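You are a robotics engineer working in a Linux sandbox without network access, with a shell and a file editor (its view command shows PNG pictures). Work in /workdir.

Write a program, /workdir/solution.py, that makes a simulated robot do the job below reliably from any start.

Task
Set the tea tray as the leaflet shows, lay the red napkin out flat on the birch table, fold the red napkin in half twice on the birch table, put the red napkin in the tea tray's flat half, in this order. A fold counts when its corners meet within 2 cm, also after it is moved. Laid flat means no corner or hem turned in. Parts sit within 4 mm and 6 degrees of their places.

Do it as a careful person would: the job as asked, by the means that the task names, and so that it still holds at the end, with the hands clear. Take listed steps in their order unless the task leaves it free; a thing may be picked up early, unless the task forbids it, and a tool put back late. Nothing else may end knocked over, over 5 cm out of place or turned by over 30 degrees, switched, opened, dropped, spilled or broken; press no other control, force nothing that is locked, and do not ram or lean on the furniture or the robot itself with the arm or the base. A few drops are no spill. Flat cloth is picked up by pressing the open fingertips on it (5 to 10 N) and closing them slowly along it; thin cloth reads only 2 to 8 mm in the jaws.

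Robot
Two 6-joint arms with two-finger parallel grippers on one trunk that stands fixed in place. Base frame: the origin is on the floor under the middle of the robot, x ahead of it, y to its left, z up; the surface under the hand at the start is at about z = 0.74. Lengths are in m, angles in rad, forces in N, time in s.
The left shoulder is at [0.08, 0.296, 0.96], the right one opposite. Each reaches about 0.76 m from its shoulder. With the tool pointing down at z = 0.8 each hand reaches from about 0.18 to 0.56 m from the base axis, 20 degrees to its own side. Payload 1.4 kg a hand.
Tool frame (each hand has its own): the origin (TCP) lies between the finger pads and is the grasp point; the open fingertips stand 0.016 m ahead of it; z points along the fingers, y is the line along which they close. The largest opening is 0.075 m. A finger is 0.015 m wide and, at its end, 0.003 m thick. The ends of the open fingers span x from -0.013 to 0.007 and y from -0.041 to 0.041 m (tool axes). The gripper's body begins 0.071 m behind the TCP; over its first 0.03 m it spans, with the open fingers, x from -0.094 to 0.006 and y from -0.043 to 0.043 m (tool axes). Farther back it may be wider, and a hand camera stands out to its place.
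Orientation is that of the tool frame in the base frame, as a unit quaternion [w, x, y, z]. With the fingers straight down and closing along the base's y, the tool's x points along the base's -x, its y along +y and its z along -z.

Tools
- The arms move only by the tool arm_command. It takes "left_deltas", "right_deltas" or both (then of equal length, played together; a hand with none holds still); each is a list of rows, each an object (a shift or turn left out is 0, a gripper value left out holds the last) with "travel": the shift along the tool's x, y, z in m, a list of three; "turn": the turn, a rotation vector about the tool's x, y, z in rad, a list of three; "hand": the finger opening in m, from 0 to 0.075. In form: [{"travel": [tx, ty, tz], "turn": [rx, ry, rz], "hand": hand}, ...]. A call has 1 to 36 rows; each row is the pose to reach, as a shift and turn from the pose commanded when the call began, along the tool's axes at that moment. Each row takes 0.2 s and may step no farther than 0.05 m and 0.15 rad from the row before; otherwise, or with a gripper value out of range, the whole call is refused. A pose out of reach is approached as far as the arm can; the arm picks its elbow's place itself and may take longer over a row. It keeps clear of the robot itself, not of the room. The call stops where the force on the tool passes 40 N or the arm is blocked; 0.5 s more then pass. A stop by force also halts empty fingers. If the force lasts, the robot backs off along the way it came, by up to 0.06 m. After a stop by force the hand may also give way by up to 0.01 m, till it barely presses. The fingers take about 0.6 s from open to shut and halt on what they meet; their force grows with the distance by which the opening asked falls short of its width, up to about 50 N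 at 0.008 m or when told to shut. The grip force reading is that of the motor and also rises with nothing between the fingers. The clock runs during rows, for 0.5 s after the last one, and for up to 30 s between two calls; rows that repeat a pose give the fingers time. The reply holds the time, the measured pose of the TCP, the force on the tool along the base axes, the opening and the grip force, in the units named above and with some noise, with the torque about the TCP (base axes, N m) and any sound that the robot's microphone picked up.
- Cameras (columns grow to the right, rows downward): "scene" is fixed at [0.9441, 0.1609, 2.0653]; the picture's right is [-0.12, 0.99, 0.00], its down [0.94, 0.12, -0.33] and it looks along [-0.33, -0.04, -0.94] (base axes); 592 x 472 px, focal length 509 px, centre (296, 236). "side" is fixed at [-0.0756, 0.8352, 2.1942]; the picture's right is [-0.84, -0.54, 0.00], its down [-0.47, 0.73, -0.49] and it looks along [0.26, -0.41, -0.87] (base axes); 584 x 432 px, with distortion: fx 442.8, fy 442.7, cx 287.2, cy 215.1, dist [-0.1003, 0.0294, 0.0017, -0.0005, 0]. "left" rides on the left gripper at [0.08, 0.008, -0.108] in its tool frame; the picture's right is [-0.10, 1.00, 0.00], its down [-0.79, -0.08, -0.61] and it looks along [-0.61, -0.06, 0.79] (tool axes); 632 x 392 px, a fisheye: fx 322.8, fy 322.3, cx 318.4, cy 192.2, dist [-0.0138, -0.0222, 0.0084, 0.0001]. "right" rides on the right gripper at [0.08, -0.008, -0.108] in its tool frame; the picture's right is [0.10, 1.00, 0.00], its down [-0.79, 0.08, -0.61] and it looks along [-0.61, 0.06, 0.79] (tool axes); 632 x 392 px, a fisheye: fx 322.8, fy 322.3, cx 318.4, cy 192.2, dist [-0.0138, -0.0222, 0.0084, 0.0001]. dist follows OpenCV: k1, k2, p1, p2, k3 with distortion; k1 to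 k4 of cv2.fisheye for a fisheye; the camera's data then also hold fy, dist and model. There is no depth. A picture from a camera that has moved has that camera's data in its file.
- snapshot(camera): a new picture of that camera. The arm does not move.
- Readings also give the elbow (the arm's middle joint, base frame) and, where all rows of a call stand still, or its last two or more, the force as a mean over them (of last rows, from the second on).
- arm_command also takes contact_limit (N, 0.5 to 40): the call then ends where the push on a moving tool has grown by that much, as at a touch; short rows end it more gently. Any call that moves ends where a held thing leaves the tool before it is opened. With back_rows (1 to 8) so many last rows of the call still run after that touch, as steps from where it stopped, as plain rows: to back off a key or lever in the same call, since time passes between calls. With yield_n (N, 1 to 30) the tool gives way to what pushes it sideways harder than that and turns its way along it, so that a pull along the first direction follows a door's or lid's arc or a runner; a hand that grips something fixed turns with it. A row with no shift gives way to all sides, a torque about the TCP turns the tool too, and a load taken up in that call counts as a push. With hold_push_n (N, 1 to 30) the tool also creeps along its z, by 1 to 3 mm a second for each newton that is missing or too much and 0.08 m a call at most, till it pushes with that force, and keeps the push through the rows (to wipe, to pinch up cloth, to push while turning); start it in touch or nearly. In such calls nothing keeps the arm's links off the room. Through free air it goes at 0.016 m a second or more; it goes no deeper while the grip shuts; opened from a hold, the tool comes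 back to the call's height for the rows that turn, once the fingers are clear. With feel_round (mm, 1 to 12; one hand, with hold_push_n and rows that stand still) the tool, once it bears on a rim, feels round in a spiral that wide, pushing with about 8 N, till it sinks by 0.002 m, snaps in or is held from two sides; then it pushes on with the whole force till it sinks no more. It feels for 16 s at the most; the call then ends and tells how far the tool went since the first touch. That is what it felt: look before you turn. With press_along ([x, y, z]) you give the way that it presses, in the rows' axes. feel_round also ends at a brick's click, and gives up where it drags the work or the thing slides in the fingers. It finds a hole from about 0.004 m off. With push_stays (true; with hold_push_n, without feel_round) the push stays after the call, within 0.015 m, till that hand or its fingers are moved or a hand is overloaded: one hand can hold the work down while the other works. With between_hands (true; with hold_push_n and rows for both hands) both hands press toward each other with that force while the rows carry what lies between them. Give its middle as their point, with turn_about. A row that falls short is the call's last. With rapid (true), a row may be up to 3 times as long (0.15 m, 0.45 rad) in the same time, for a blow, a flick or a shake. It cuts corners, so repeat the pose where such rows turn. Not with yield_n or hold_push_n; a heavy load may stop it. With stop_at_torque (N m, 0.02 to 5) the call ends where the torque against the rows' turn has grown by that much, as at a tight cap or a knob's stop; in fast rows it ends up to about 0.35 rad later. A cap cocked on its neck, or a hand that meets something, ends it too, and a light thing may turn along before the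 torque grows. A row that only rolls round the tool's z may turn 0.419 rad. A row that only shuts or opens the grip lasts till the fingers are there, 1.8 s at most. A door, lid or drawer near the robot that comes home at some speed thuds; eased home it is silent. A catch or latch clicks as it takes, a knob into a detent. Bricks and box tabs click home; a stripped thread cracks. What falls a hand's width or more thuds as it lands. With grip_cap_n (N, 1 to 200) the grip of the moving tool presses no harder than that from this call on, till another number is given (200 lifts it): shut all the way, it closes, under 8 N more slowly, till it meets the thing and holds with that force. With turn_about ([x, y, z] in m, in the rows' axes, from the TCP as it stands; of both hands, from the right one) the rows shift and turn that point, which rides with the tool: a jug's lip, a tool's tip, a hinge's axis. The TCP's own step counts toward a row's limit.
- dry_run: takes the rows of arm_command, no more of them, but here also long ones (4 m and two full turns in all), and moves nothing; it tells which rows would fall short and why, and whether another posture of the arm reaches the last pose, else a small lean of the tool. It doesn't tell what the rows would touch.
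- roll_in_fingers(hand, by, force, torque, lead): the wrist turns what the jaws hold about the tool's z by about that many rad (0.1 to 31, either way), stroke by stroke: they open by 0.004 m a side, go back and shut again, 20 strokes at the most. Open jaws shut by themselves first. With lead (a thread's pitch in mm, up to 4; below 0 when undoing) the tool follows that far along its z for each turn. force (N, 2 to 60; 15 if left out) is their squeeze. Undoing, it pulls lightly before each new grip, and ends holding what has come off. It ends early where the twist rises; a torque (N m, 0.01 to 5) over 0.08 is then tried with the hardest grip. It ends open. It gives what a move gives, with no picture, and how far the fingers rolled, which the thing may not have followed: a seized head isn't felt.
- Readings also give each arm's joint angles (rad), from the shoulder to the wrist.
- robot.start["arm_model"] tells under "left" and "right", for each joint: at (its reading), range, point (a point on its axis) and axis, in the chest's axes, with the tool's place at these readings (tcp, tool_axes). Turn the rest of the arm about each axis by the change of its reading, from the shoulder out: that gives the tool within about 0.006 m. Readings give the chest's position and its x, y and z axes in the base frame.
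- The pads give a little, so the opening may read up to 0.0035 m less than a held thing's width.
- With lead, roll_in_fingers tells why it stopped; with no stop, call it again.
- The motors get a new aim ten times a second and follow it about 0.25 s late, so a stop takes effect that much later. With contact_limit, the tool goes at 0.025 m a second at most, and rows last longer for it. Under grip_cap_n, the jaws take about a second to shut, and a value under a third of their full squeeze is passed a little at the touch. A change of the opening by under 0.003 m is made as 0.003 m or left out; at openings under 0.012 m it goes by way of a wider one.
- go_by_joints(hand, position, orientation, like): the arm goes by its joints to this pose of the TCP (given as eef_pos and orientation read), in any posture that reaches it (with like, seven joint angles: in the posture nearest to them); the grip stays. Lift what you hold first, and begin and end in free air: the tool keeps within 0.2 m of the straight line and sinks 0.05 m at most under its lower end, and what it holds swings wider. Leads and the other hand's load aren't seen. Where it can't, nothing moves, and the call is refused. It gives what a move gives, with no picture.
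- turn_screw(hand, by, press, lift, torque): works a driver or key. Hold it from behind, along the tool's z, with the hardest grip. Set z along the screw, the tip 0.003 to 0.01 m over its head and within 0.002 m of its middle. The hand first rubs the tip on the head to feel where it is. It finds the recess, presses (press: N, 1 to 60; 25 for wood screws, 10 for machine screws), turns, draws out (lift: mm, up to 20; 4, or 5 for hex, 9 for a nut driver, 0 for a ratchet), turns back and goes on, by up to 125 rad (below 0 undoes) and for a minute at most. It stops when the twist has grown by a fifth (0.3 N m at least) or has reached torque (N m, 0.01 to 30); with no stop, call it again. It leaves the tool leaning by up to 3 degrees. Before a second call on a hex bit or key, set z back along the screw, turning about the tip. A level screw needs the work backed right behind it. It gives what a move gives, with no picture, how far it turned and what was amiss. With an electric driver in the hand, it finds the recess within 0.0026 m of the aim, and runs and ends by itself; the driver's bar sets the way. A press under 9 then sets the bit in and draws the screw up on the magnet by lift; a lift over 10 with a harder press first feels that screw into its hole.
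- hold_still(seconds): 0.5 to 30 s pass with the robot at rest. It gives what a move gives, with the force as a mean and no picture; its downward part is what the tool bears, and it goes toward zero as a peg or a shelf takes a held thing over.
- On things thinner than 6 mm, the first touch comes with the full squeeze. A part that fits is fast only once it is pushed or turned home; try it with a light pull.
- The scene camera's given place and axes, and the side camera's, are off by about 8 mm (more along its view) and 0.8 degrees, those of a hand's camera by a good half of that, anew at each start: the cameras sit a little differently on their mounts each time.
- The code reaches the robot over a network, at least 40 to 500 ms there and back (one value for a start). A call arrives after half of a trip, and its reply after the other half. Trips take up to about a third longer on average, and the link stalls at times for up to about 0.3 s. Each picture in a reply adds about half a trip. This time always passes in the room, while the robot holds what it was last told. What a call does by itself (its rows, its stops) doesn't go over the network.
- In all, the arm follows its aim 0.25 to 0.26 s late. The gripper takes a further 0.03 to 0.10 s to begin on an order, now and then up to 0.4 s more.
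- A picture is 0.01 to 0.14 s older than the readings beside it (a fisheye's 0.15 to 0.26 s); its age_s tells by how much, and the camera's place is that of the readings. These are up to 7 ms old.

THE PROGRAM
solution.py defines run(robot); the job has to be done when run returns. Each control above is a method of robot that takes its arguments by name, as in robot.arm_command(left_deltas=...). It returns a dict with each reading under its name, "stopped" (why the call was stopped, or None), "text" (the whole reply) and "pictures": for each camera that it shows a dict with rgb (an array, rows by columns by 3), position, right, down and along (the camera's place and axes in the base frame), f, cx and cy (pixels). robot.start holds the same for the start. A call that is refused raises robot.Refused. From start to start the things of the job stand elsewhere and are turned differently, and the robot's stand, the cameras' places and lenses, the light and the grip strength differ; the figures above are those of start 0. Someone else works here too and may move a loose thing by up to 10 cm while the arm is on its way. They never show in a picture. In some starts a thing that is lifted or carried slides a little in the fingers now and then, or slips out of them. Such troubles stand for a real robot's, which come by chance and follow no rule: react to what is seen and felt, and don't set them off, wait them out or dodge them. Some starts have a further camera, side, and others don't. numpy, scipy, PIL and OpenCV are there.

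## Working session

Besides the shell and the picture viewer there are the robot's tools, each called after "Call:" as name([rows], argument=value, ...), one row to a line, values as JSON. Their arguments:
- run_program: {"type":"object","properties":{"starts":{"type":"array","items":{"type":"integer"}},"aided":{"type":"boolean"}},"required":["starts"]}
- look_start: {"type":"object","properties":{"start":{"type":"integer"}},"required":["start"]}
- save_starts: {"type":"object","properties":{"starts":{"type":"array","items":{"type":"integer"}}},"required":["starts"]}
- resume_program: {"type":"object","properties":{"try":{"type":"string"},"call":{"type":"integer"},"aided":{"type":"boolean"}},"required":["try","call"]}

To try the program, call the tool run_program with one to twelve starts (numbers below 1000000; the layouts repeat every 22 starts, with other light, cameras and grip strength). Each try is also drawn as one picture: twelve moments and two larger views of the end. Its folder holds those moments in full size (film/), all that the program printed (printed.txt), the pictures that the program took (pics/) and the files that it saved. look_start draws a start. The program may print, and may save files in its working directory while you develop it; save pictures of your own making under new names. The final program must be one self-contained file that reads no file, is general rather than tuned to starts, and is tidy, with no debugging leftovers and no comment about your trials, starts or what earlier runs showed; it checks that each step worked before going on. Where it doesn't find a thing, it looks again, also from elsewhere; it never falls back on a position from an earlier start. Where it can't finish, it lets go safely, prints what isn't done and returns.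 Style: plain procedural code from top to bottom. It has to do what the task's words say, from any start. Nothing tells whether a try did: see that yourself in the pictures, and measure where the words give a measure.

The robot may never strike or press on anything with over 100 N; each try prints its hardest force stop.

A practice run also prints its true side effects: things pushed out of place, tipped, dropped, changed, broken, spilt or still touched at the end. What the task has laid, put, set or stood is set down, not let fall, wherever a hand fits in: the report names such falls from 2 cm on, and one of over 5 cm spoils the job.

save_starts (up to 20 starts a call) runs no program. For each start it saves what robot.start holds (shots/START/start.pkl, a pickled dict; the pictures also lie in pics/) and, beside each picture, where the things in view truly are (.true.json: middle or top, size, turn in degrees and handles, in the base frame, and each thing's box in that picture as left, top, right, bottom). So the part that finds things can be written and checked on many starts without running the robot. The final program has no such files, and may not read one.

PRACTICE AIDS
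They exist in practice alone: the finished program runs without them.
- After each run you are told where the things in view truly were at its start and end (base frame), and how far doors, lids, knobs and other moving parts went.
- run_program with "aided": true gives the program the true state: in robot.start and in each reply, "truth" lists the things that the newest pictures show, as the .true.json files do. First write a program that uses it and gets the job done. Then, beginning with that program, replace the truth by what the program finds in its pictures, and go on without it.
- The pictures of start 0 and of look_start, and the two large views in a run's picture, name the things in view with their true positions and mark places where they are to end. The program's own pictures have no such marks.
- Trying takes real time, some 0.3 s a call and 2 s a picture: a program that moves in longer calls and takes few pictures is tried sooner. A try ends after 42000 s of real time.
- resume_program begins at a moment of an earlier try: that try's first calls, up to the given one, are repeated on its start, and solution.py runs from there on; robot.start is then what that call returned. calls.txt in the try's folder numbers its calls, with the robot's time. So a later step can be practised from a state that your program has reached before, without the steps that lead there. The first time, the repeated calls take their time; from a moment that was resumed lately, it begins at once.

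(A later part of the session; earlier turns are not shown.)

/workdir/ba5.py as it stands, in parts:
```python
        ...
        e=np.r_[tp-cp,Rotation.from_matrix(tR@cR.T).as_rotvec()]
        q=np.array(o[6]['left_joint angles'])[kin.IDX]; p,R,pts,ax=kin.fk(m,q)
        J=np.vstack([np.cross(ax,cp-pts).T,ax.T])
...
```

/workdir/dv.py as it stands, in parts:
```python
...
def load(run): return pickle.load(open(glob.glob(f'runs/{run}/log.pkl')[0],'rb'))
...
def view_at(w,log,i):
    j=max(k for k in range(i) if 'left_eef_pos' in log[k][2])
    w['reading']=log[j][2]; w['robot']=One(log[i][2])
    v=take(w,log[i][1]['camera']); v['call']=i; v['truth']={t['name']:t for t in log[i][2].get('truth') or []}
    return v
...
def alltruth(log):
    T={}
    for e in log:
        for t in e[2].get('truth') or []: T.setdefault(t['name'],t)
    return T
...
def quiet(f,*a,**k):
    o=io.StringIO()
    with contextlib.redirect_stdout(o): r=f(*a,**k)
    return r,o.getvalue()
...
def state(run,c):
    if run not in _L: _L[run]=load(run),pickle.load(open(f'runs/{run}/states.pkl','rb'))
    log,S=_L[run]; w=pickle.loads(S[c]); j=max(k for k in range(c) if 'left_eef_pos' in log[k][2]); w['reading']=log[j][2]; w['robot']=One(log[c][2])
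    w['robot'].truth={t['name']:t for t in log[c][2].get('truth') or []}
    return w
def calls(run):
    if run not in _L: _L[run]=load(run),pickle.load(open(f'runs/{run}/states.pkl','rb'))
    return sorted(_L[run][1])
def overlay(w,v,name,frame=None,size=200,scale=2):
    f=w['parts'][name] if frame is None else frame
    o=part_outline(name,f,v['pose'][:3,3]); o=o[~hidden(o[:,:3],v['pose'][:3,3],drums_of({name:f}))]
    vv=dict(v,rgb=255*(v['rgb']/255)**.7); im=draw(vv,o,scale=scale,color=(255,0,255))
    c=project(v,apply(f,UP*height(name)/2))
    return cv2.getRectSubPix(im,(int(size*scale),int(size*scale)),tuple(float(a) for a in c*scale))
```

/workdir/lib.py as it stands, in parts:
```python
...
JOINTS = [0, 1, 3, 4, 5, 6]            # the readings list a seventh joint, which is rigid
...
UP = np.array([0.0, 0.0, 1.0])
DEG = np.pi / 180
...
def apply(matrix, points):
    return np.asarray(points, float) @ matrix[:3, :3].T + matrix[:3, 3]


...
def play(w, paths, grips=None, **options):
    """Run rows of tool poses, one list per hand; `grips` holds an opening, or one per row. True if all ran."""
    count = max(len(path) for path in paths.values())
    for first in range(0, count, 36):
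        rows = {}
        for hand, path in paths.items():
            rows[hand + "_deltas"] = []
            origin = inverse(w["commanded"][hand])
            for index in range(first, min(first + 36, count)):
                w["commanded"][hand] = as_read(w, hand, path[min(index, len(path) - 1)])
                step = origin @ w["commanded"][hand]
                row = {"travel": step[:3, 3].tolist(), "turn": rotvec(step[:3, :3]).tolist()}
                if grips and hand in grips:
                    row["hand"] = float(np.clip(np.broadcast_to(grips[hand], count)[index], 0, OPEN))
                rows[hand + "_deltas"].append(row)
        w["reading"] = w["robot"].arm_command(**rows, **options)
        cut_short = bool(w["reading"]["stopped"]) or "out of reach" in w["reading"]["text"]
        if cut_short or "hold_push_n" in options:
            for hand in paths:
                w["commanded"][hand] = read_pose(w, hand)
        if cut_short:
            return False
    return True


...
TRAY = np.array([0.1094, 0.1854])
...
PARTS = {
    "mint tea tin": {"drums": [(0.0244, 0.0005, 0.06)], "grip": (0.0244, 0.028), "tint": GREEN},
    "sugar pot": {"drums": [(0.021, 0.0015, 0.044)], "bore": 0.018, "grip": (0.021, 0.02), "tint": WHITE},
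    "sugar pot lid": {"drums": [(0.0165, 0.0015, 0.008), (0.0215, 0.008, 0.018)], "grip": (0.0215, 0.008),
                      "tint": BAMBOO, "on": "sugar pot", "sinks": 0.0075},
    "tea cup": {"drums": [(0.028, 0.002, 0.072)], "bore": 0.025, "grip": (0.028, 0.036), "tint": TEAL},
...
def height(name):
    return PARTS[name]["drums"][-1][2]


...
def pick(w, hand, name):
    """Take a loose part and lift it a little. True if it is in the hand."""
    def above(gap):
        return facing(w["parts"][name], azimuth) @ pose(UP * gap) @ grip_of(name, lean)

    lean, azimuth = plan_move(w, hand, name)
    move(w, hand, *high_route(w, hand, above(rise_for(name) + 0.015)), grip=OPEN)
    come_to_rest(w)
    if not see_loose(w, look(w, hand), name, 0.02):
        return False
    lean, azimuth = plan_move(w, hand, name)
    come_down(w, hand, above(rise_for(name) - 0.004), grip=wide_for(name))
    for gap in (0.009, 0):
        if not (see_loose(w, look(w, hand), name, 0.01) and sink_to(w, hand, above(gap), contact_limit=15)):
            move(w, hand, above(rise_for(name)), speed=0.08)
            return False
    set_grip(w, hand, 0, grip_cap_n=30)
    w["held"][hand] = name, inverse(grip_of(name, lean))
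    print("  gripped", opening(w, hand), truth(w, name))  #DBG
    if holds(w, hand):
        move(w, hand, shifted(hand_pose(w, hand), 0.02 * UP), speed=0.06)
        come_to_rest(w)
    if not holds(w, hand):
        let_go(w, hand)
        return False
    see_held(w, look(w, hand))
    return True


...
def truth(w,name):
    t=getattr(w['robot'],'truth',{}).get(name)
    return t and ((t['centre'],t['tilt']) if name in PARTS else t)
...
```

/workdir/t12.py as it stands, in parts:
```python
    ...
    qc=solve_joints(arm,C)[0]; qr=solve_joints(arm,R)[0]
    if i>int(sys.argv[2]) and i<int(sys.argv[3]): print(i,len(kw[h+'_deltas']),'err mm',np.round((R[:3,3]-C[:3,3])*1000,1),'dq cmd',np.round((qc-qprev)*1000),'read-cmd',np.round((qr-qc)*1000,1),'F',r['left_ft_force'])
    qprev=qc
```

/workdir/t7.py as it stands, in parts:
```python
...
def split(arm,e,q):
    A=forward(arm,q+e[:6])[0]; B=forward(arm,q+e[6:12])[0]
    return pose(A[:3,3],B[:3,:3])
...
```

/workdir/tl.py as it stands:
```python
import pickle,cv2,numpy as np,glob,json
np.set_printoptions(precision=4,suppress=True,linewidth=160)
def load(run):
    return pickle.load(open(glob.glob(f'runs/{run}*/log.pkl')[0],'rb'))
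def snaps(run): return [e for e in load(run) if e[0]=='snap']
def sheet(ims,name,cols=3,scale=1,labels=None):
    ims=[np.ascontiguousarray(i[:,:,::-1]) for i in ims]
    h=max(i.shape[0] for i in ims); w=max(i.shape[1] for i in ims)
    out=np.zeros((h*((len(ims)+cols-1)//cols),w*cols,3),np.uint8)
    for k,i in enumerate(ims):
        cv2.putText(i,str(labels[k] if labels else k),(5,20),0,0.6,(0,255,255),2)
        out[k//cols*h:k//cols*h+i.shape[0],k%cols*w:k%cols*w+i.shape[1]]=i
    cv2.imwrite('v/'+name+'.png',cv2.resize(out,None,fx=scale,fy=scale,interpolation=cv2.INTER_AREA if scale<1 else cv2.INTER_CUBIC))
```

Call:
run_program(starts=[6,9,10,12,17], aided=true)

```text
start 6: the program ran to its end; ended at 619 s after 382 calls; force stops 0; side effects: none; picture: runs/014_start6/film.png
truly, at the start (base frame, m): wooden tea tray middle [0.61, 0.33, 0.751], turned -90.0 degrees; tea cup middle [0.418, 0.569, 0.784], turned 83.0 degrees; mint tea tin middle [0.469, 0.303, 0.775], turned 174.0 degrees; sugar pot middle [0.415, 0.204, 0.77], turned -90.0 degrees; tea infuser middle [0.383, 0.462, 0.775], turned -169.0 degrees; cup lid middle [0.362, 0.288, 0.76], turned -29.0 degrees; sugar pot lid middle [0.367, 0.085, 0.754], turned -91.0 degrees; red napkin middle [0.483, -0.254, 0.759], its own corners [[0.546, -0.15, 0.754], [0.512, -0.265, 0.741], [0.498, -0.401, 0.766], [0.389, -0.182, 0.741]], 32% lying open; birch table top [0.73, 0.17, 0.74], turned -90.0 degrees; tea tray's flat half top [0.61, 0.254, 0.745], turned -90.0 degrees; drying board middle [0.415, 0.34, 0.744], turned -90.0 degrees
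truly, at the end (base frame, m): wooden tea tray middle [0.61, 0.33, 0.751], turned -90.0 degrees; tea cup middle [0.557, 0.433, 0.781], turned 60.0 degrees; mint tea tin middle [0.664, 0.471, 0.775], turned -171.0 degrees; sugar pot middle [0.662, 0.391, 0.767], turned -67.0 degrees; tea infuser middle [0.557, 0.434, 0.8], turned -177.0 degrees; cup lid middle [0.556, 0.434, 0.835], turned -58.0 degrees; sugar pot lid middle [0.663, 0.391, 0.791], turned -110.0 degrees; red napkin middle [0.483, -0.254, 0.759], its own corners [[0.546, -0.15, 0.754], [0.512, -0.265, 0.741], [0.498, -0.401, 0.766], [0.389, -0.182, 0.741]], 32% lying open; birch table top [0.73, 0.17, 0.74], turned -90.0 degrees; tea tray's flat half top [0.61, 0.254, 0.745], turned -90.0 degrees; moisture meter middle [0.35, -0.617, 0.91], turned 90.0 degrees; copper watering jug middle [0.138, -0.681, 0.962], turned -70.0 degrees; drying board middle [0.415, 0.34, 0.744], turned -90.0 degrees; soaking bowl middle [-0.07, -0.63, 0.928], turned 90.0 degrees; seed jar lid middle [0.01, -0.8, 0.984], turned 90.0 degrees; seed jar middle [0.01, -0.8, 0.944], turned 90.0 degrees

start 9: the program ran to its end; ended at 608 s after 390 calls; force stops 0; side effects: none; picture: runs/014_start9/film.png
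truly, at the start (base frame, m): wooden tea tray middle [0.502, 0.376, 0.751], turned -91.0 degrees; tea cup middle [0.284, 0.558, 0.784], turned 169.0 degrees; mint tea tin middle [0.285, 0.292, 0.778], turned 147.0 degrees; sugar pot middle [0.276, 0.215, 0.77], turned 24.0 degrees; tea infuser middle [0.315, 0.46, 0.775], turned -90.0 degrees; cup lid middle [0.266, 0.382, 0.761], turned -172.0 degrees; sugar pot lid middle [0.315, 0.127, 0.757], turned -90.0 degrees; red napkin middle [0.469, -0.254, 0.758], its own corners [[0.477, -0.165, 0.764], [0.503, -0.249, 0.741], [0.53, -0.391, 0.741], [0.34, -0.208, 0.741]], 36% lying open; birch table top [0.63, 0.17, 0.74], turned -90.0 degrees; tea tray's flat half top [0.501, 0.3, 0.745], turned -91.0 degrees; drying board middle [0.315, 0.34, 0.744], turned -90.0 degrees
truly, at the end (base frame, m): wooden tea tray middle [0.502, 0.376, 0.751], turned -91.0 degrees; tea cup middle [0.452, 0.48, 0.781], turned 128.0 degrees; mint tea tin middle [0.558, 0.516, 0.775], turned 114.0 degrees; sugar pot middle [0.555, 0.435, 0.767], turned 105.0 degrees; tea infuser middle [0.452, 0.479, 0.8], turned -97.0 degrees; cup lid middle [0.451, 0.479, 0.835], turned -71.0 degrees; sugar pot lid middle [0.555, 0.435, 0.791], turned -57.0 degrees; red napkin middle [0.469, -0.254, 0.758], its own corners [[0.477, -0.165, 0.764], [0.503, -0.249, 0.741], [0.53, -0.391, 0.741], [0.34, -0.208, 0.741]], 36% lying open; birch table top [0.63, 0.17, 0.74], turned -90.0 degrees; tea tray's flat half top [0.501, 0.3, 0.745], turned -91.0 degrees; moisture meter middle [0.25, -0.617, 0.91], turned 90.0 degrees; copper watering jug middle [0.038, -0.681, 0.962], turned -70.0 degrees; drying board middle [0.315, 0.34, 0.744], turned -90.0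 degrees; seedling tray middle [0.52, -0.66, 0.934], turned 90.0 degrees; soaking bowl middle [-0.17, -0.63, 0.928], turned 90.0 degrees

start 10: the program ran to its end; ended at 614 s after 448 calls; force stops 0; side effects: none; picture: runs/014_start10/film.png
truly, at the start (base frame, m): wooden tea tray middle [0.51, 0.38, 0.751], turned -90.0 degrees; tea cup middle [0.261, 0.623, 0.781], turned 161.0 degrees; mint tea tin middle [0.265, 0.33, 0.776], turned 120.0 degrees; sugar pot middle [0.368, 0.233, 0.767], turned -83.0 degrees; tea infuser middle [0.371, 0.626, 0.772], turned -72.0 degrees; cup lid middle [0.267, 0.42, 0.761], turned 122.0 degrees; sugar pot lid middle [0.294, 0.174, 0.757], turned -114.0 degrees; red napkin middle [0.37, -0.21, 0.757], its own corners [[0.397, -0.118, 0.757], [0.402, -0.218, 0.741], [0.412, -0.364, 0.741], [0.248, -0.178, 0.741]], 37% lying open; birch table top [0.63, 0.22, 0.74], turned -90.0 degrees; tea tray's flat half top [0.51, 0.304, 0.745], turned -90.0 degrees; drying board middle [0.315, 0.39, 0.744], turned -90.0 degrees
truly, at the end (base frame, m): wooden tea tray middle [0.51, 0.38, 0.751], turned -90.0 degrees; tea cup middle [0.459, 0.484, 0.781], turned 41.0 degrees; mint tea tin middle [0.563, 0.52, 0.775], turned 89.0 degrees; sugar pot middle [0.561, 0.441, 0.767], turned -53.0 degrees; tea infuser middle [0.458, 0.484, 0.8], turned -96.0 degrees; cup lid middle [0.459, 0.485, 0.835], turned -148.0 degrees; sugar pot lid middle [0.562, 0.44, 0.791], turned -40.0 degrees; red napkin middle [0.37, -0.21, 0.757], its own corners [[0.397, -0.118, 0.757], [0.402, -0.218, 0.741], [0.412, -0.364, 0.741], [0.248, -0.178, 0.741]], 37% lying open; birch table top [0.63, 0.22, 0.74], turned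 -90.0 degrees; tea tray's flat half top [0.51, 0.304, 0.745], turned -90.0 degrees; moisture meter middle [0.25, -0.567, 0.91], turned 90.0 degrees; copper watering jug middle [0.038, -0.631, 0.962], turned -70.0 degrees; drying board middle [0.315, 0.39, 0.744], turned -90.0 degrees; seedling tray middle [0.52, -0.61, 0.934], turned 90.0 degrees; soaking bowl middle [-0.17, -0.58, 0.928], turned 90.0 degrees; seed jar lid middle [-0.09, -0.75, 0.984], turned 90.0 degrees

start 12: the program ran to its end; ended at 614 s after 412 calls; force stops 0; side effects: none; picture: runs/014_start12/film.png
truly, at the start (base frame, m): wooden tea tray middle [0.563, 0.294, 0.751], turned -92.0 degrees; tea cup middle [0.416, 0.553, 0.781], turned -53.0 degrees; mint tea tin middle [0.342, 0.226, 0.778], turned -7.0 degrees; sugar pot middle [0.313, 0.157, 0.767], turned -17.0 degrees; tea infuser middle [0.391, 0.425, 0.775], turned 56.0 degrees; cup lid middle [0.365, 0.32, 0.763], turned -90.0 degrees; sugar pot lid middle [0.315, 0.083, 0.754], turned 167.0 degrees; red napkin middle [0.453, -0.321, 0.757], its own corners [[0.495, -0.205, 0.766], [0.474, -0.309, 0.741], [0.489, -0.489, 0.741], [0.329, -0.26, 0.741]], 38% lying open; birch table top [0.68, 0.12, 0.74], turned -90.0 degrees; tea tray's flat half top [0.56, 0.218, 0.745], turned -92.0 degrees; drying board middle [0.365, 0.29, 0.744], turned -90.0 degrees
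truly, at the end (base frame, m): wooden tea tray middle [0.563, 0.294, 0.751], turned -92.0 degrees; tea cup middle [0.514, 0.399, 0.781], turned -77.0 degrees; mint tea tin middle [0.621, 0.432, 0.775], turned 36.0 degrees; sugar pot middle [0.618, 0.353, 0.767], turned 64.0 degrees; tea infuser middle [0.514, 0.398, 0.8], turned 46.0 degrees; cup lid middle [0.514, 0.398, 0.835], turned -82.0 degrees; sugar pot lid middle [0.617, 0.353, 0.791], turned -175.0 degrees; red napkin middle [0.453, -0.321, 0.757], its own corners [[0.495, -0.205, 0.766], [0.474, -0.309, 0.741], [0.489, -0.489, 0.741], [0.329, -0.26, 0.741]], 38% lying open; birch table top [0.68, 0.12, 0.74], turned -90.0 degrees; tea tray's flat half top [0.56, 0.218, 0.745], turned -92.0 degrees; moisture meter middle [0.3, -0.667, 0.91], turned 90.0 degrees; copper watering jug middle [0.088, -0.731, 0.962], turned -70.0 degrees; drying board middle [0.365, 0.29, 0.744], turned -90.0 degrees; soaking bowl middle [-0.12, -0.68, 0.928], turned 90.0 degrees; seedling tray middle [0.57, -0.71, 0.934], turned 90.0 degrees

start 17: the program ran to its end; ended at 523 s after 380 calls; force stops 0; side effects: none; picture: runs/014_start17/film.png
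truly, at the start (base frame, m): wooden tea tray middle [0.512, 0.348, 0.751], turned -92.0 degrees; tea cup middle [0.369, 0.578, 0.781], turned 4.0 degrees; mint tea tin middle [0.348, 0.274, 0.778], turned 120.0 degrees; sugar pot middle [0.283, 0.195, 0.77], turned -26.0 degrees; tea infuser middle [0.308, 0.497, 0.775], turned -91.0 degrees; cup lid middle [0.315, 0.37, 0.763], turned -90.0 degrees; sugar pot lid middle [0.266, 0.117, 0.754], turned 129.0 degrees; red napkin middle [0.385, -0.263, 0.759], its own corners [[0.43, -0.159, 0.754], [0.407, -0.272, 0.741], [0.399, -0.417, 0.764], [0.332, -0.197, 0.741]], 30% lying open; birch table top [0.63, 0.17, 0.74], turned -90.0 degrees; tea tray's flat half top [0.509, 0.271, 0.745], turned -92.0 degrees; drying board middle [0.315, 0.34, 0.744], turned -90.0 degrees
truly, at the end (base frame, m): wooden tea tray middle [0.512, 0.348, 0.751], turned -92.0 degrees; tea cup middle [0.463, 0.452, 0.781], turned -17.0 degrees; mint tea tin middle [0.568, 0.486, 0.775], turned 145.0 degrees; sugar pot middle [0.564, 0.406, 0.767], turned 56.0 degrees; tea infuser middle [0.462, 0.453, 0.8], turned -105.0 degrees; cup lid middle [0.462, 0.453, 0.835], turned -84.0 degrees; sugar pot lid middle [0.565, 0.406, 0.791], turned 123.0 degrees; red napkin middle [0.385, -0.263, 0.759], its own corners [[0.43, -0.159, 0.754], [0.407, -0.272, 0.741], [0.399, -0.417, 0.764], [0.332, -0.197, 0.741]], 30% lying open; birch table top [0.63, 0.17, 0.74], turned -90.0 degrees; tea tray's flat half top [0.51, 0.271, 0.745], turned -92.0 degrees; moisture meter middle [0.25, -0.617, 0.91], turned 90.0 degrees; copper watering jug middle [0.038, -0.681, 0.962], turned -70.0 degrees; drying board middle [0.315, 0.34, 0.744], turned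 -90.0 degrees; seedling tray middle [0.52, -0.66, 0.934], turned 90.0 degrees
```

```bash
cd /workdir && cat > ps.py <<'E'
import sys,re,glob
for d in sorted(glob.glob(f'runs/{sys.argv[1]}_start*')):
    print(d[5:]); line=''
    for l in open(d+'/dbg.txt'):
        if l.startswith('=='): print(line) if line else 0; line=' '+l[3:].strip()[:20]+':'
        elif 'over [' in l:
            v=[float(x) for x in l.split('[')[1].split(']')[0].split()]; line+=f' o{(v[0]**2+v[1]**2)**.5:.1f}' if v[2]>6 else f' z{v[2]:.1f}'
        elif '!!' in l: line+=' !'+('c' if 'contact' in l else l.split('[',1)[-1][1:60].strip())
        elif 'aside' in l: line+=' ASIDE'+l.split()[1]
        elif 'seated?' in l: line+=' s'+''.join(l.split('?')[1].split('(')[0].split('[')[1].replace(']',' |').replace('  ',' '))
        elif 'SET' in l: line+='SET'
        elif 'tray moved' in l: line+=' TRAY?'
        elif 'Traceback' in l or 'Error' in l: line+=' '+l
        elif l.startswith('CLOTH'): break
    print(line)
E
python3 ps.py 014
```

```text
014_start10
 mint tea tin 55.0: ASIDE1.26
 mint tea tin 105.1: o5.9 o7.2 o0.1 z0.1 s-0.4 -0.1 -0.5 | 0.4 0.74 SET
 sugar pot 156.9: o11.0 o4.2 o0.4 z0.2 s-2.3 -0.4 0.5 | 0.3 0.85 SET
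 sugar pot lid 209.4: o3.9 o3.6 o4.1 o1.3 o2.5 !left hand out of reach, approached as far as the arm can: r !left hand out of reach, approached as far as the arm can: r o7.2 !c z4.9 !left hand out of reach, approached as far as the arm can: r ASIDE0.9
 sugar pot lid 298.7: o2.6 o6.9 o4.1 o0.4 !c o7.3 o2.7 o2.2 o1.8 o0.4 z-3.4 s 1.2 -0.5 -0.9 | 4.0 0.56 SET
 tea cup 384.9: o4.0 o1.9 o1.9 o1.4 o1.3 z2.6 s 0.6 0.1 -0. | 0.2 0.87 SET
 tea infuser 453.2: !left hand out of reach, approached as far as the arm can: r o3.5 o3.5 o1.0 o2.4 o0.6 z0.1 s-0.2 0.3 -0.3 | 0.1 0.87 SET
 cup lid 529.4: o4.8 o1.8 o2.8 o1.1 o2.1 o3.1 z2.6 s-0.7 0.  0.6 | 0.1 0.71 SET
014_start12
 mint tea tin 59.1: o6.0 o3.8 o2.5 o0.5 !c o4.1 o2.3 o2.6 o0.5 z0.1 s0.5 0.5 0.4 | 0.1 0.59 SET
 sugar pot 158.0: o13.6 o5.0 o1.5 o1.2 o0.3 z1.4 s-2.1 -0.2 0.3 | 3.7 0.74 SET
 sugar pot lid 228.3: ASIDE1.03 !c !c
 sugar pot lid 284.5: !left hand out of reach, approached as far as the arm can: r o6.9 o2.6 o1.4 o0.3 z-0.0 s 0.5 -0.7 0.1 | 3.1 0.75 SET
 tea cup 353.9: o2.2 o2.5 o0.7 z0.6 s-2.1 -1.4 0.3 | 0.1 0.78 SET
 tea infuser 411.1: o6.9 o4.7 o4.0 o1.1 o1.6 o2.1 !c o5.5 o7.0 o5.1 o1.5 o1.4 o0.6 z2.7 s-0.9 -1.1 -0.4 | 0.1 0.86 SET
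 cup lid 539.6: o7.8 o3.4 o1.5 o0.1 z-0.2 s 0.5 -0.2 -2.2 | 0.3 0.75 SET
014_start17
 mint tea tin 55.0: o4.6 o5.0 o1.0 o0.4 z-0.3 s-2.8 -0.3 -0.7 | 3.9 0.7 SET
 sugar pot 120.5: o11.6 o4.5 o0.3 z0.0 s-0.8 -0.4 0.2 | 0.3 0.87 SET
 sugar pot lid 175.6: ASIDE0.37 !c
 sugar pot lid 224.8: !left hand out of reach, approached as far as the arm can: r o5.5 o4.2 o1.5 o1.6 o1.3 z-0.4 s 0.4 -0.2 -1.8 | 0.1 0.7 SET
 tea cup 296.4: o7.1 o5.0 o1.3 o1.9 o2.0 o1.1 z1.6 s-3.8 -0.2 -1.1 | 3.8 0.56 SET
 tea infuser 364.9: o5.5 o3.7 o2.4 o1.7 o1.2 !c o16.8 o26.7 o13.4 o0.4 z-0.2 s-0.4 -0.2 0. | 0.2 0.86 SET
 cup lid 461.6: o2.1 o1.3 o0.9 z-0.8 s 1.8 0.4 -2.8 | 0.3 0.71 SET
014_start6
 mint tea tin 62.4: o3.2 o3.8 o0.8 z-0.0 s 3.8 1.2 -1.5 | 0.3 0.7 SET
 sugar pot 137.7: o10.1 o2.5 o1.5 o1.0 !c z5.0 o2.6 o2.8 o1.0 !c z2.2 s-0.5 -0.  0.1 | 0.1 0.87 SET
 sugar pot lid 230.3: ASIDE0.53 !c
 sugar pot lid 292.9: !left hand out of reach, approached as far as the arm can: r o4.9 o3.2 o0.4 z-0.3 s 2.5 0.3 -1.5 | 4.0 0.68 SET
 tea cup 358.9: o2.7 o1.4 o1.2 o3.0 o0.9 z2.1 s-0.4 -0.1 0.2 | 0.0 0.73 SET
 tea infuser 436.0: o4.9 o3.8 o1.2 o0.9 !c o1.8 o5.3 o5.9 o0.6 z-0.6 s-0.6 -0.2 -1.1 | 0.2 0.84 SET
 cup lid 544.3: o1.9 o1.1 o0.6 z-1.1 s-2.6 0.1 -1.6 | 4.0 0.72 SET
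014_start9
 mint tea tin 60.6: o9.2 o6.0 o0.4 !c o1.5 o5.6 o4.0 o1.3 o3.4 o0.6 z5.6 o4.0 o4.8 o0.1 z0.3 s 0.3 -0.7 -0. | 3.8 0.78 SET
 sugar pot 199.1: o9.7 o2.8 o0.3 z-0.1 s-1.4 -0.7 0.3 | 0.0 0.81 SET
 sugar pot lid 261.0:
 sugar pot lid 270.0: o9.5 o1.3 o1.8 o1.7 o1.6 o0.8 z1.1 s 0.2 -1.5 -0.1 | 3.9 0.75 SET
 tea cup 379.3: o8.3 o4.1 o0.8 z1.2 s-1.2 -1. -0.3 | 0.0 0.77 SET
 tea infuser 439.4: o7.0 o3.4 o2.0 o1.8 o1.3 z-1.0 s-1.1 -0.2 -0.3 | 0.1 0.84 SET
 cup lid 517.0: o7.3 o3.5 o2.6 o1.3 o4.7 o1.2 z1.2 s 0.5 -1.7 -0.8 | 0.1 0.83 SET
```

```bash
cd /workdir && python3 - <<'E'
from dv import *
for run in ('014_start6','014_start9','014_start12','014_start17','014_start10'):
    log=load(run)
    for i,(n,kw,r) in enumerate(log):
        if n=='arm_command' and (r['stopped'] or 'out of reach' in r['text']):
            j=max(k for k in range(i) if 'left_eef_pos' in log[k][2]); p=log[j][2]
            d=np.subtract(r['left_eef_pos'],p['left_eef_pos'])*1000
            t=[l for l in r['text'].split('\n') if 'out of reach' in l]
            print(run[4:],i,len(kw['left_deltas']),kw.get('contact_limit'),'moved',np.round(d,1),'want',round(np.linalg.norm(kw['left_deltas'][-1]['travel'])*1000),p['left_ft_force'],r['left_ft_force'],(r['stopped'] or '')[:14],t[0][58:150] if t else '', np.round(np.array(r['left_joint angles'])[JOINTS],2) if t else '')
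E
```

```text
start6 117 6 10 moved [ 0.5 -0.7 -9.5] want 17 [6.4, 2.0, 0.0] [3.5, 0.4, -2.3] stopped in row  
start6 136 5 10 moved [ -0.1  -0.2 -11. ] want 15 [2.3, 0.9, 0.6] [-0.2, 0.6, -1.3] stopped in row  
start6 171 4 6 moved [ 0.5  0.2 -9.4] want 10 [6.3, -1.7, -1.2] [1.7, -0.2, -1.6] stopped in row  
start6 176 15 None moved [-2.7  0.7 50.5] want 12 [1.5, -1.3, -3.8] [9.1, -3.6, -0.9]  row 2 (row 2: joint 4 at its end (1 is at the shoulder); short by 0.009 m and 0.0 rad) [0.46 1.02 0.92 1.52 1.63 0.03]
start6 312 14 10 moved [  9.    4.3 -28. ] want 51 [11.1, 3.6, 0.2] [-9.9, -2.6, -2.0] stopped in row  
start9 68 6 10 moved [ 1.7  0.3 -7.1] want 18 [-0.1, 0.4, 1.3] [1.4, 0.5, 1.2] stopped in row  
start12 72 6 10 moved [ 3.1  1.6 -5.6] want 18 [-7.5, -1.8, 1.0] [-13.6, -2.9, 0.1] stopped in row  
start12 177 7 10 moved [-3.2  1.9 -2.3] want 16 [-8.5, 4.9, 2.3] [-8.2, 4.6, 1.8] stopped in row  
start12 180 12 6 moved [-2.8  1.3 -1.7] want 22 [-7.3, 3.8, 1.0] [-3.6, 3.6, -0.2] stopped in row  
start12 185 14 None moved [ 9.2 -6.  47.9] want 9 [0.6, -1.2, -3.5] [1.5, -0.6, -2.8]  row 2 (row 2: joint 4 at its end (1 is at the shoulder); short by 0.006 m and 0.0 rad) [0.6  0.93 1.03 1.48 1.57 0.02]
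start12 326 13 10 moved [ 3.   0.8 -3.7] want 46 [6.3, 1.3, 0.2] [-11.2, -1.4, -1.9] stopped in row  
start17 150 4 6 moved [ 1.  -0.5 -2.6] want 9 [5.8, -4.6, -4.1] [5.9, -4.8, -3.8] stopped in row  
start17 155 16 None moved [ 4.7 -6.9 25.8] want 16 [4.8, -3.5, -4.3] [1.3, 0.7, -3.4]  row 2 (row 2: joint 4 at its end (1 is at the shoulder); short by 0.03 m and 0.0 rad) [ 0.66  0.99  1.31  1.52  1.77 -0.27]
start17 310 14 10 moved [ 12.6   5.6 -21. ] want 51 [0.9, 1.0, 1.7] [-4.6, -1.9, -2.0] stopped in row  
start10 192 7 None moved [2.8 4.2 6.5] want 16 [-4.4, -0.5, 1.8] [-5.8, -0.9, 1.3]  row 4 (row 4: the arm can't take that pose from this posture; short by 0.005 m and 0.087 rad [-0.26  1.3   0.34  1.34  1.6  -0.07]
start10 193 6 None moved [-1.  -0.7 -0.3] want 7 [-5.8, -0.9, 1.3] [-5.2, -1.1, 2.1]  row 2 (row 2: the arm can't take that pose from this posture; short by 0.002 m and 0.052 rad [-0.26  1.32  0.31  1.36  1.6  -0.06]
start10 197 6 10 moved [ 0.3  0.6 -7.3] want 18 [-4.4, -0.9, 2.4] [8.1, 1.2, 3.4] stopped in row  
start10 201 3 None moved [-1.4  0.1 16.3] want 22 [7.2, 2.0, 2.7] [-5.2, -1.7, 0.7]  row 3 (row 3: the arm can't take that pose from this posture; short by 0.006 m and 0.0 rad) [-0.26  1.3   0.32  1.37  1.6  -0.06]
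start10 253 4 10 moved [-1.8 -0.1 -2.7] want 10 [3.7, 1.6, 1.2] [11.8, 3.2, -1.2] stopped in row  
start10 337 13 None moved [-54.9  96.4 131.7] want 152 [-0.6, -1.2, -3.7] [-9.3, -6.0, -4.2]  row 9 (row 9: joint 4 at its end (1 is at the shoulder); short by 0.028 m and 0.105 rad) [-0.61  0.82  0.68  1.51  1.75  0.04]
```

```bash
cd /workdir && python3 - <<'E'
from dv import *
for run,a,b in (('014_start17',305,322),('014_start6',308,318),('014_start12',322,332)):
    log=load(run)
    for i in range(a,b):
        n,kw,r=log[i]; T={t['name']:t for t in r.get('truth') or []}
        if n=='snapshot': print(i,'snap',[(T[k]['centre'],T[k]['tilt']) for k in ('tea infuser','tea cup') if k in T])
        elif n=='arm_command' or log[i+1][0]!='hold_still': print(i,n[:4],r['t'],r['left_eef_pos'],r['left_ft_force'],r['left_moment'],np.array(r['left_joint angles'])[JOINTS][1:4],r['left_width'],(r['stopped'] or '')[:150])
E
```

```text
305 arm_ 417.1 [0.4605, 0.4525, 0.8922] [6.9, 2.5, -1.4] [0.08, -0.03, -0.01] [0.681 1.246 1.068] 0.0568 
306 arm_ 418.2 [0.4591, 0.4515, 0.8844] [-0.1, -0.1, 2.7] [0.07, 0.09, -0.02] [0.682 1.272 1.044] 0.0568 
308 hold 420.3 [0.4596, 0.4516, 0.8841] [0.9, 1.0, 1.7] [0.04, 0.08, 0.03] [0.682 1.272 1.04 ] 0.0568 
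309 snap [([0.458, 0.451, 0.851], 2), ([0.461, 0.453, 0.781], 0)]
310 arm_ 424.5 [0.4722, 0.4572, 0.8631] [-4.6, -1.9, -2.0] [0.04, -0.1, -0.02] [0.7   1.328 0.911] 0.0566 stopped in row 9 (left hand): the force on the tool changed by as much as was asked; the commanded pose now lies on the row's line, as far along as th
311 hold 425.6 [0.4722, 0.4571, 0.8632] [-4.6, -1.2, -1.3] [0.04, -0.08, 0.03] [0.7   1.328 0.913] 0.0566 
312 snap [([0.464, 0.452, 0.833], 26), ([0.46, 0.451, 0.782], 3)]
313 arm_ 428.7 [0.4688, 0.4549, 0.8966] [1.1, 0.4, -4.2] [0.03, -0.05, -0.03] [0.681 1.225 1.054] 0.0566 
314 arm_ 430.0 [0.4576, 0.4503, 0.9036] [1.5, 1.8, -3.0] [-0.02, -0.07, 0.02] [0.681 1.201 1.131] 0.0566 
316 hold 432.2 [0.4555, 0.4495, 0.9045] [1.4, 1.2, -3.2] [0.02, -0.06, -0.02] [0.679 1.199 1.141] 0.0566 
317 snap [([0.445, 0.444, 0.875], 31), ([0.462, 0.452, 0.781], 0)]
318 arm_ 436.4 [0.454, 0.4487, 0.8988] [6.8, 4.0, -0.7] [-0.03, 0.07, -0.04] [0.346 1.77  0.55 ] 0.0566 
319 arm_ 437.6 [0.4543, 0.4498, 0.8901] [0.0, 0.4, 2.9] [-0.08, 0.08, -0.05] [0.353 1.801 0.503] 0.0566 
321 hold 439.7 [0.4548, 0.45, 0.89] [-0.8, 0.5, 2.0] [-0.07, 0.06, -0.07] [0.353 1.801 0.499] 0.0566 
308 arm_ 495.1 [0.5549, 0.434, 0.8864] [12.9, 3.9, -0.3] [-0.02, 0.05, 0.01] [0.934 0.829 1.08 ] 0.0565 
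310 hold 497.6 [0.5553, 0.4343, 0.8868] [11.1, 3.6, 0.2] [-0.06, 0.04, -0.04] [0.934 0.831 1.077] 0.0565 
311 snap [([0.557, 0.434, 0.85], 1), ([0.558, 0.434, 0.781], 0)]
312 arm_ 503.3 [0.5643, 0.4386, 0.8588] [-9.9, -2.6, -2.0] [0.02, -0.12, 0.02] [0.934 0.944 0.922] 0.0562 stopped in row 13 (left hand): the force on the tool changed by as much as was asked; the commanded pose now lies on the row's line, as far along as t
313 hold 504.5 [0.5643, 0.4386, 0.8588] [-9.6, -1.7, -2.5] [0.04, -0.05, 0.02] [0.934 0.944 0.922] 0.0562 
314 snap [([0.561, 0.435, 0.824], 15), ([0.557, 0.434, 0.782], 2)]
315 arm_ 508.4 [0.5644, 0.4376, 0.8985] [-7.8, -2.1, -2.7] [0.02, -0.05, -0.01] [0.93  0.794 1.073] 0.0562 
316 arm_ 510.5 [0.5478, 0.4332, 0.8987] [9.1, 3.2, -0.4] [-0.1, 0.04, -0.01] [0.606 1.408 0.578] 0.0562 
322 arm_ 479.7 [0.5103, 0.4022, 0.8836] [7.5, 3.0, 0.1] [0.0, 0.07, -0.03] [0.695 1.258 0.913] 0.0563 
324 hold 482.1 [0.5108, 0.4023, 0.8836] [6.3, 1.3, 0.2] [-0.02, 0.04, 0.0] [0.695 1.258 0.909] 0.0563 
325 snap [([0.509, 0.4, 0.846], 3), ([0.514, 0.399, 0.781], 0)]
326 arm_ 486.0 [0.5138, 0.4031, 0.8799] [-11.2, -1.4, -1.9] [0.0, -0.06, -0.02] [0.695 1.276 0.876] 0.0563 stopped in row 5 (left hand): the force on the tool changed by as much as was asked; the commanded pose now lies on the row's line, as far along as th
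328 hold 488.4 [0.5132, 0.4033, 0.8798] [-4.1, -1.3, 0.6] [0.08, -0.01, 0.0] [0.695 1.276 0.88 ] 0.0563 
329 snap [([0.51, 0.4, 0.844], 8), ([0.514, 0.399, 0.781], 0)]
330 arm_ 491.8 [0.5146, 0.4031, 0.8978] [-1.4, 0.1, -2.1] [0.07, -0.02, 0.01] [0.691 1.211 0.949] 0.0563 
331 arm_ 493.8 [0.5083, 0.3998, 0.9035] [4.3, 1.1, -2.3] [0.04, 0.06, 0.03] [0.572 1.393 0.801] 0.0563 
```

```bash
cd /workdir && cat > t25.py <<'E'
from dv import *
import sys,re
def cen(w,n): return apply(w['parts'][n],UP*height(n)/2)
def one(run):
    prev=None; rows=[]
    for l in open(f'runs/{run}/dbg.txt'):
        m=re.match(r'  look (\d+)',l)
        if m: c=int(m[1])
        if l.startswith('  over') and 8<float(l.split('[')[1].split(']')[0].split()[2]): rows.append(c)
    out={}
    for c in rows:
        w=state(run,c); T=w['robot'].truth; n=w['held']['left'][0]; v,_=quiet(look,w,'left'); ok,o=quiet(see_held,w,v)
        if n not in T: continue
        A=alltruth(load(run)[c:]); ref=PARTS[n].get('on')
        tray=np.r_[w['places']['tray'][:2],.751]; Ttray=np.array(A['wooden tea tray']['centre'])
        e=((cen(w,n)-tray)-(np.array(T[n]['centre'])-Ttray))*1000
        r=((cen(w,ref)-tray)-(np.array(A[ref]['centre'])-Ttray))*1000 if ref else np.zeros(3)
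        out.setdefault(n,[]).append(np.r_[e,r[:2],np.arccos(w['parts'][n][2,2])/DEG-T[n]['tilt'],ok])
    for n,a in out.items():
        a=np.array(a); print(run[4:],n[:13].ljust(13),len(a),'err',np.round(a[:,:3].mean(0),1),'sd',np.round(a[:,:3].std(0),1),'below',np.round(a[:,3:5].mean(0),1),'tilt',np.round([a[:,5].mean(),a[:,5].std()],1),'ok',round(a[:,6].mean(),1))
for run in sys.argv[1:]: one(run)
E
(python3 t25.py 014_start6 014_start9 014_start10 > o1.txt & python3 t25.py 014_start12 014_start17 > o2.txt; wait); cat o1.txt o2.txt
```

```text
start6 mint tea tin  3 err [-0.6  0.8 -0. ] sd [0.4 0.1 0.1] below [0. 0.] tilt [-0.2  0.5] ok 1.0
start6 sugar pot     7 err [ 0.9  0.2 -0.4] sd [0.3 0.3 0.3] below [0. 0.] tilt [-0.3  0.7] ok 1.0
start6 sugar pot lid 3 err [ 0.4  0.5 -0.6] sd [0.4 0.1 0.2] below [-0.1  0.3] tilt [0.5 0. ] ok 1.0
start6 tea cup       5 err [ 1.   1.1 -0.2] sd [0.3 0.3 0.2] below [0. 0.] tilt [-0.5  0.4] ok 1.0
start6 tea infuser   8 err [ 0.6  0.9 -0.3] sd [0.9 0.4 0.5] below [0.6 1.2] tilt [-0.4  0.5] ok 1.0
start6 cup lid       3 err [ 0.2  1.1 -0.7] sd [0.4 0.2 0.3] below [-0.2  1.4] tilt [-0.9  0.4] ok 1.0
start9 mint tea tin  12 err [-1.2  1.1 -0.4] sd [0.4 0.3 0.4] below [0. 0.] tilt [-0.2  1. ] ok 1.0
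start9 sugar pot     3 err [ 1.   0.7 -1.1] sd [0.2 0.4 0.3] below [0. 0.] tilt [-0.5  0.6] ok 1.0
start9 sugar pot lid 6 err [ 0.3  0.8 -1.7] sd [0.6 0.4 0.6] below [-0.4  0.3] tilt [0.1 1.2] ok 1.0
start9 tea cup       3 err [-0.9  0.2 -0.2] sd [0.3 0.4 0.3] below [0. 0.] tilt [-0.1  0.5] ok 1.0
start9 tea infuser   5 err [-0.2 -0.1 -0.8] sd [0.3 0.3 0.2] below [-1.5  0.2] tilt [-0.8  1.2] ok 1.0
start9 cup lid       6 err [-1.8  0.4 -0.3] sd [0.5 0.1 0.7] below [-2.5  0. ] tilt [-1.6  2.4] ok 1.0
start10 mint tea tin  3 err [-0.4  1.2 -0.1] sd [0.1 0.2 0.2] below [0. 0.] tilt [0.5 0.8] ok 1.0
start10 sugar pot     3 err [-0.1  0.9 -0.2] sd [0.4 0.1 0.2] below [0. 0.] tilt [-0.7  0.5] ok 1.0
start10 sugar pot lid 14 err [ 1.   0.8 -1.7] sd [1.3 0.5 1.7] below [-0.1  0.2] tilt [1.9 4. ] ok 1.0
start10 tea cup       5 err [ 0.3 -0.1  2.2] sd [0.6 0.5 1. ] below [0. 0.] tilt [-2.6  3.9] ok 0.6
start10 tea infuser   5 err [ 0.2  1.1 -0.2] sd [0.5 0.2 0.4] below [-1.   0.7] tilt [-0.3  0.6] ok 1.0
start10 cup lid       6 err [-1.4  1.8 -0.6] sd [0.3 0.2 0.5] below [-1.5 -0.2] tilt [-5.6  4.3] ok 1.0
start12 mint tea tin  8 err [-0.6  1.3 -0.8] sd [0.5 0.4 0.3] below [0. 0.] tilt [-0.7  0.8] ok 1.0
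start12 sugar pot     5 err [ 0.   0.8 -0.2] sd [0.2 0.3 0.1] below [0. 0.] tilt [-0.5  0.5] ok 1.0
start12 sugar pot lid 4 err [-1.6  1.1 -0.5] sd [0.3 0.2 0.3] below [-1.5  0.8] tilt [-0.2  0.2] ok 1.0
start12 tea cup       3 err [ 0.2  0.1 -0.3] sd [1.3 0.3 0.3] below [0. 0.] tilt [0.1 0.7] ok 1.0
start12 tea infuser   12 err [ 0.1  0.4 -0.5] sd [1.  0.4 0.7] below [-1.6  0.3] tilt [-0.8  1. ] ok 1.0
start12 cup lid       4 err [-2.   0.2 -0.2] sd [0.1 0.3 0.4] below [-2.1  0.4] tilt [-2.2  0.6] ok 1.0
start17 mint tea tin  4 err [ 0.4  1.6 -0.4] sd [0.3 0.3 0.3] below [0. 0.] tilt [0.2 0.1] ok 1.0
start17 sugar pot     3 err [ 1.1  1.6 -0.7] sd [0.3 0.2 0.3] below [0. 0.] tilt [-0.4  0.4] ok 1.0
start17 sugar pot lid 5 err [ 0.7  1.2 -1. ] sd [0.4 0.4 0.5] below [0.2 0.5] tilt [-0.2  0.9] ok 1.0
start17 tea cup       6 err [0.7 0.9 0. ] sd [0.4 0.4 0.4] below [0. 0.] tilt [-0.6  0.3] ok 1.0
start17 tea infuser   9 err [ 2.4  2.3 -1.1] sd [3.4 1.5 1.5] below [-0.4  1.4] tilt [-4.2  6.9] ok 0.9
start17 cup lid       3 err [-0.6  0.9 -0.1] sd [0.4 0.2 0.5] below [-2.5  0.7] tilt [-0.8  0.1] ok 1.0
```

```bash
cd /workdir && cat > t22.py <<'E'
from dv import *
ims=[];L=[]
for run,n,k in (('014_start10','tea cup',(0,2,4,5)),('014_start10','cup lid',(0,1,3,5))):
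    cs=[c for c in calls(run) if state(run,c)['held'].get('left',[0])[0]==n]
    for c in [cs[i] for i in k]:
        w=state(run,c); v,_=quiet(look,w,'left'); ok,o=quiet(see_held,w,v)
        ims.append(overlay(w,v,n,size=260,scale=1.6)); L.append(f'{c} t{truth(w,n)[1]} e{np.arccos(w["parts"][n][2,2])/DEG:.0f} {ok}'); print(o[-330:])
sheet(ims,'a',4,1,L)
E
python3 t22.py | cut -c1-150 | tail -22
```

```text
    held [33.2 -0.7 37.9] [-43.4   0.3] 0.52

candidate cup lid [0.283 0.425 0.762] 19 23.5 0.99 [ 0.9 37. ] [ 0.4 -0.2  0.8 -0.7 -9.7]
    candidate cup lid [0.281 0.424 0.766] 11 23.5 1.0 [ 0.61 33.  ] [  0.    0.   -1.5  -2.1 -11.3]
    candidate cup lid [0.283 0.426 0.761] 20 23.3 1.0 [ 0.82 47.  ] [-0.1 -0.6  2.5 15.  12.2]
    held [-15.5  -0.2  32.4] [30.8  0. ] 0.9

 cup lid [0.472 0.487 0.853] 16 24.1 1.0 [ 0.58 34.  ] [  0.1  -0.2   0.4  -0.9 -16.4]
    candidate cup lid [0.472 0.489 0.859] 9 24.0 1.0 [ 0.8 43. ] [  0.7  -0.4  -0.9   9.6 -42.8]
    candidate cup lid [0.473 0.489 0.855] 11 23.8 1.0 [ 0.78 42.  ] [  0.3   0.2  -0.5  -7.2 -21.2]
    held [-16.6  -0.   31.8] [27.8  0.5] 0.76

date cup lid [0.463 0.488 0.832] 6 29.5 1.0 [ 0.64 41.  ] [ -0.5  -0.4   1.4 -12.6  18.9]
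    candidate cup lid [0.463 0.49  0.832] 10 26.9 1.0 [ 0.59 38.  ] [-0.3 -0.2  2.3  5.5 20.9]
    candidate cup lid [0.465 0.487 0.834] 8 25.8 1.0 [ 0.75 43.  ] [  0.2  -0.2   0.3  -2.8 -45.8]
    held [-16.    0.7  31.2] [25.9 -5. ] 0.92

idate cup lid [0.468 0.489 0.833] 7 29.9 1.0 [ 0.69 37.  ] [ 0.1  0.1  1.3 -1.2 24.2]
    candidate cup lid [0.467 0.487 0.832] 6 29.0 1.0 [ 0.67 42.  ] [  0.   -0.1   0.9  -3.9 -14.3]
    candidate cup lid [0.469 0.488 0.834] 6 26.4 1.0 [ 0.78 38.  ] [  0.4   0.6  -0.6  10.3 -21.9]
    held [-16.1   0.6  31.6] [25.3 -4.6] 0.81
```

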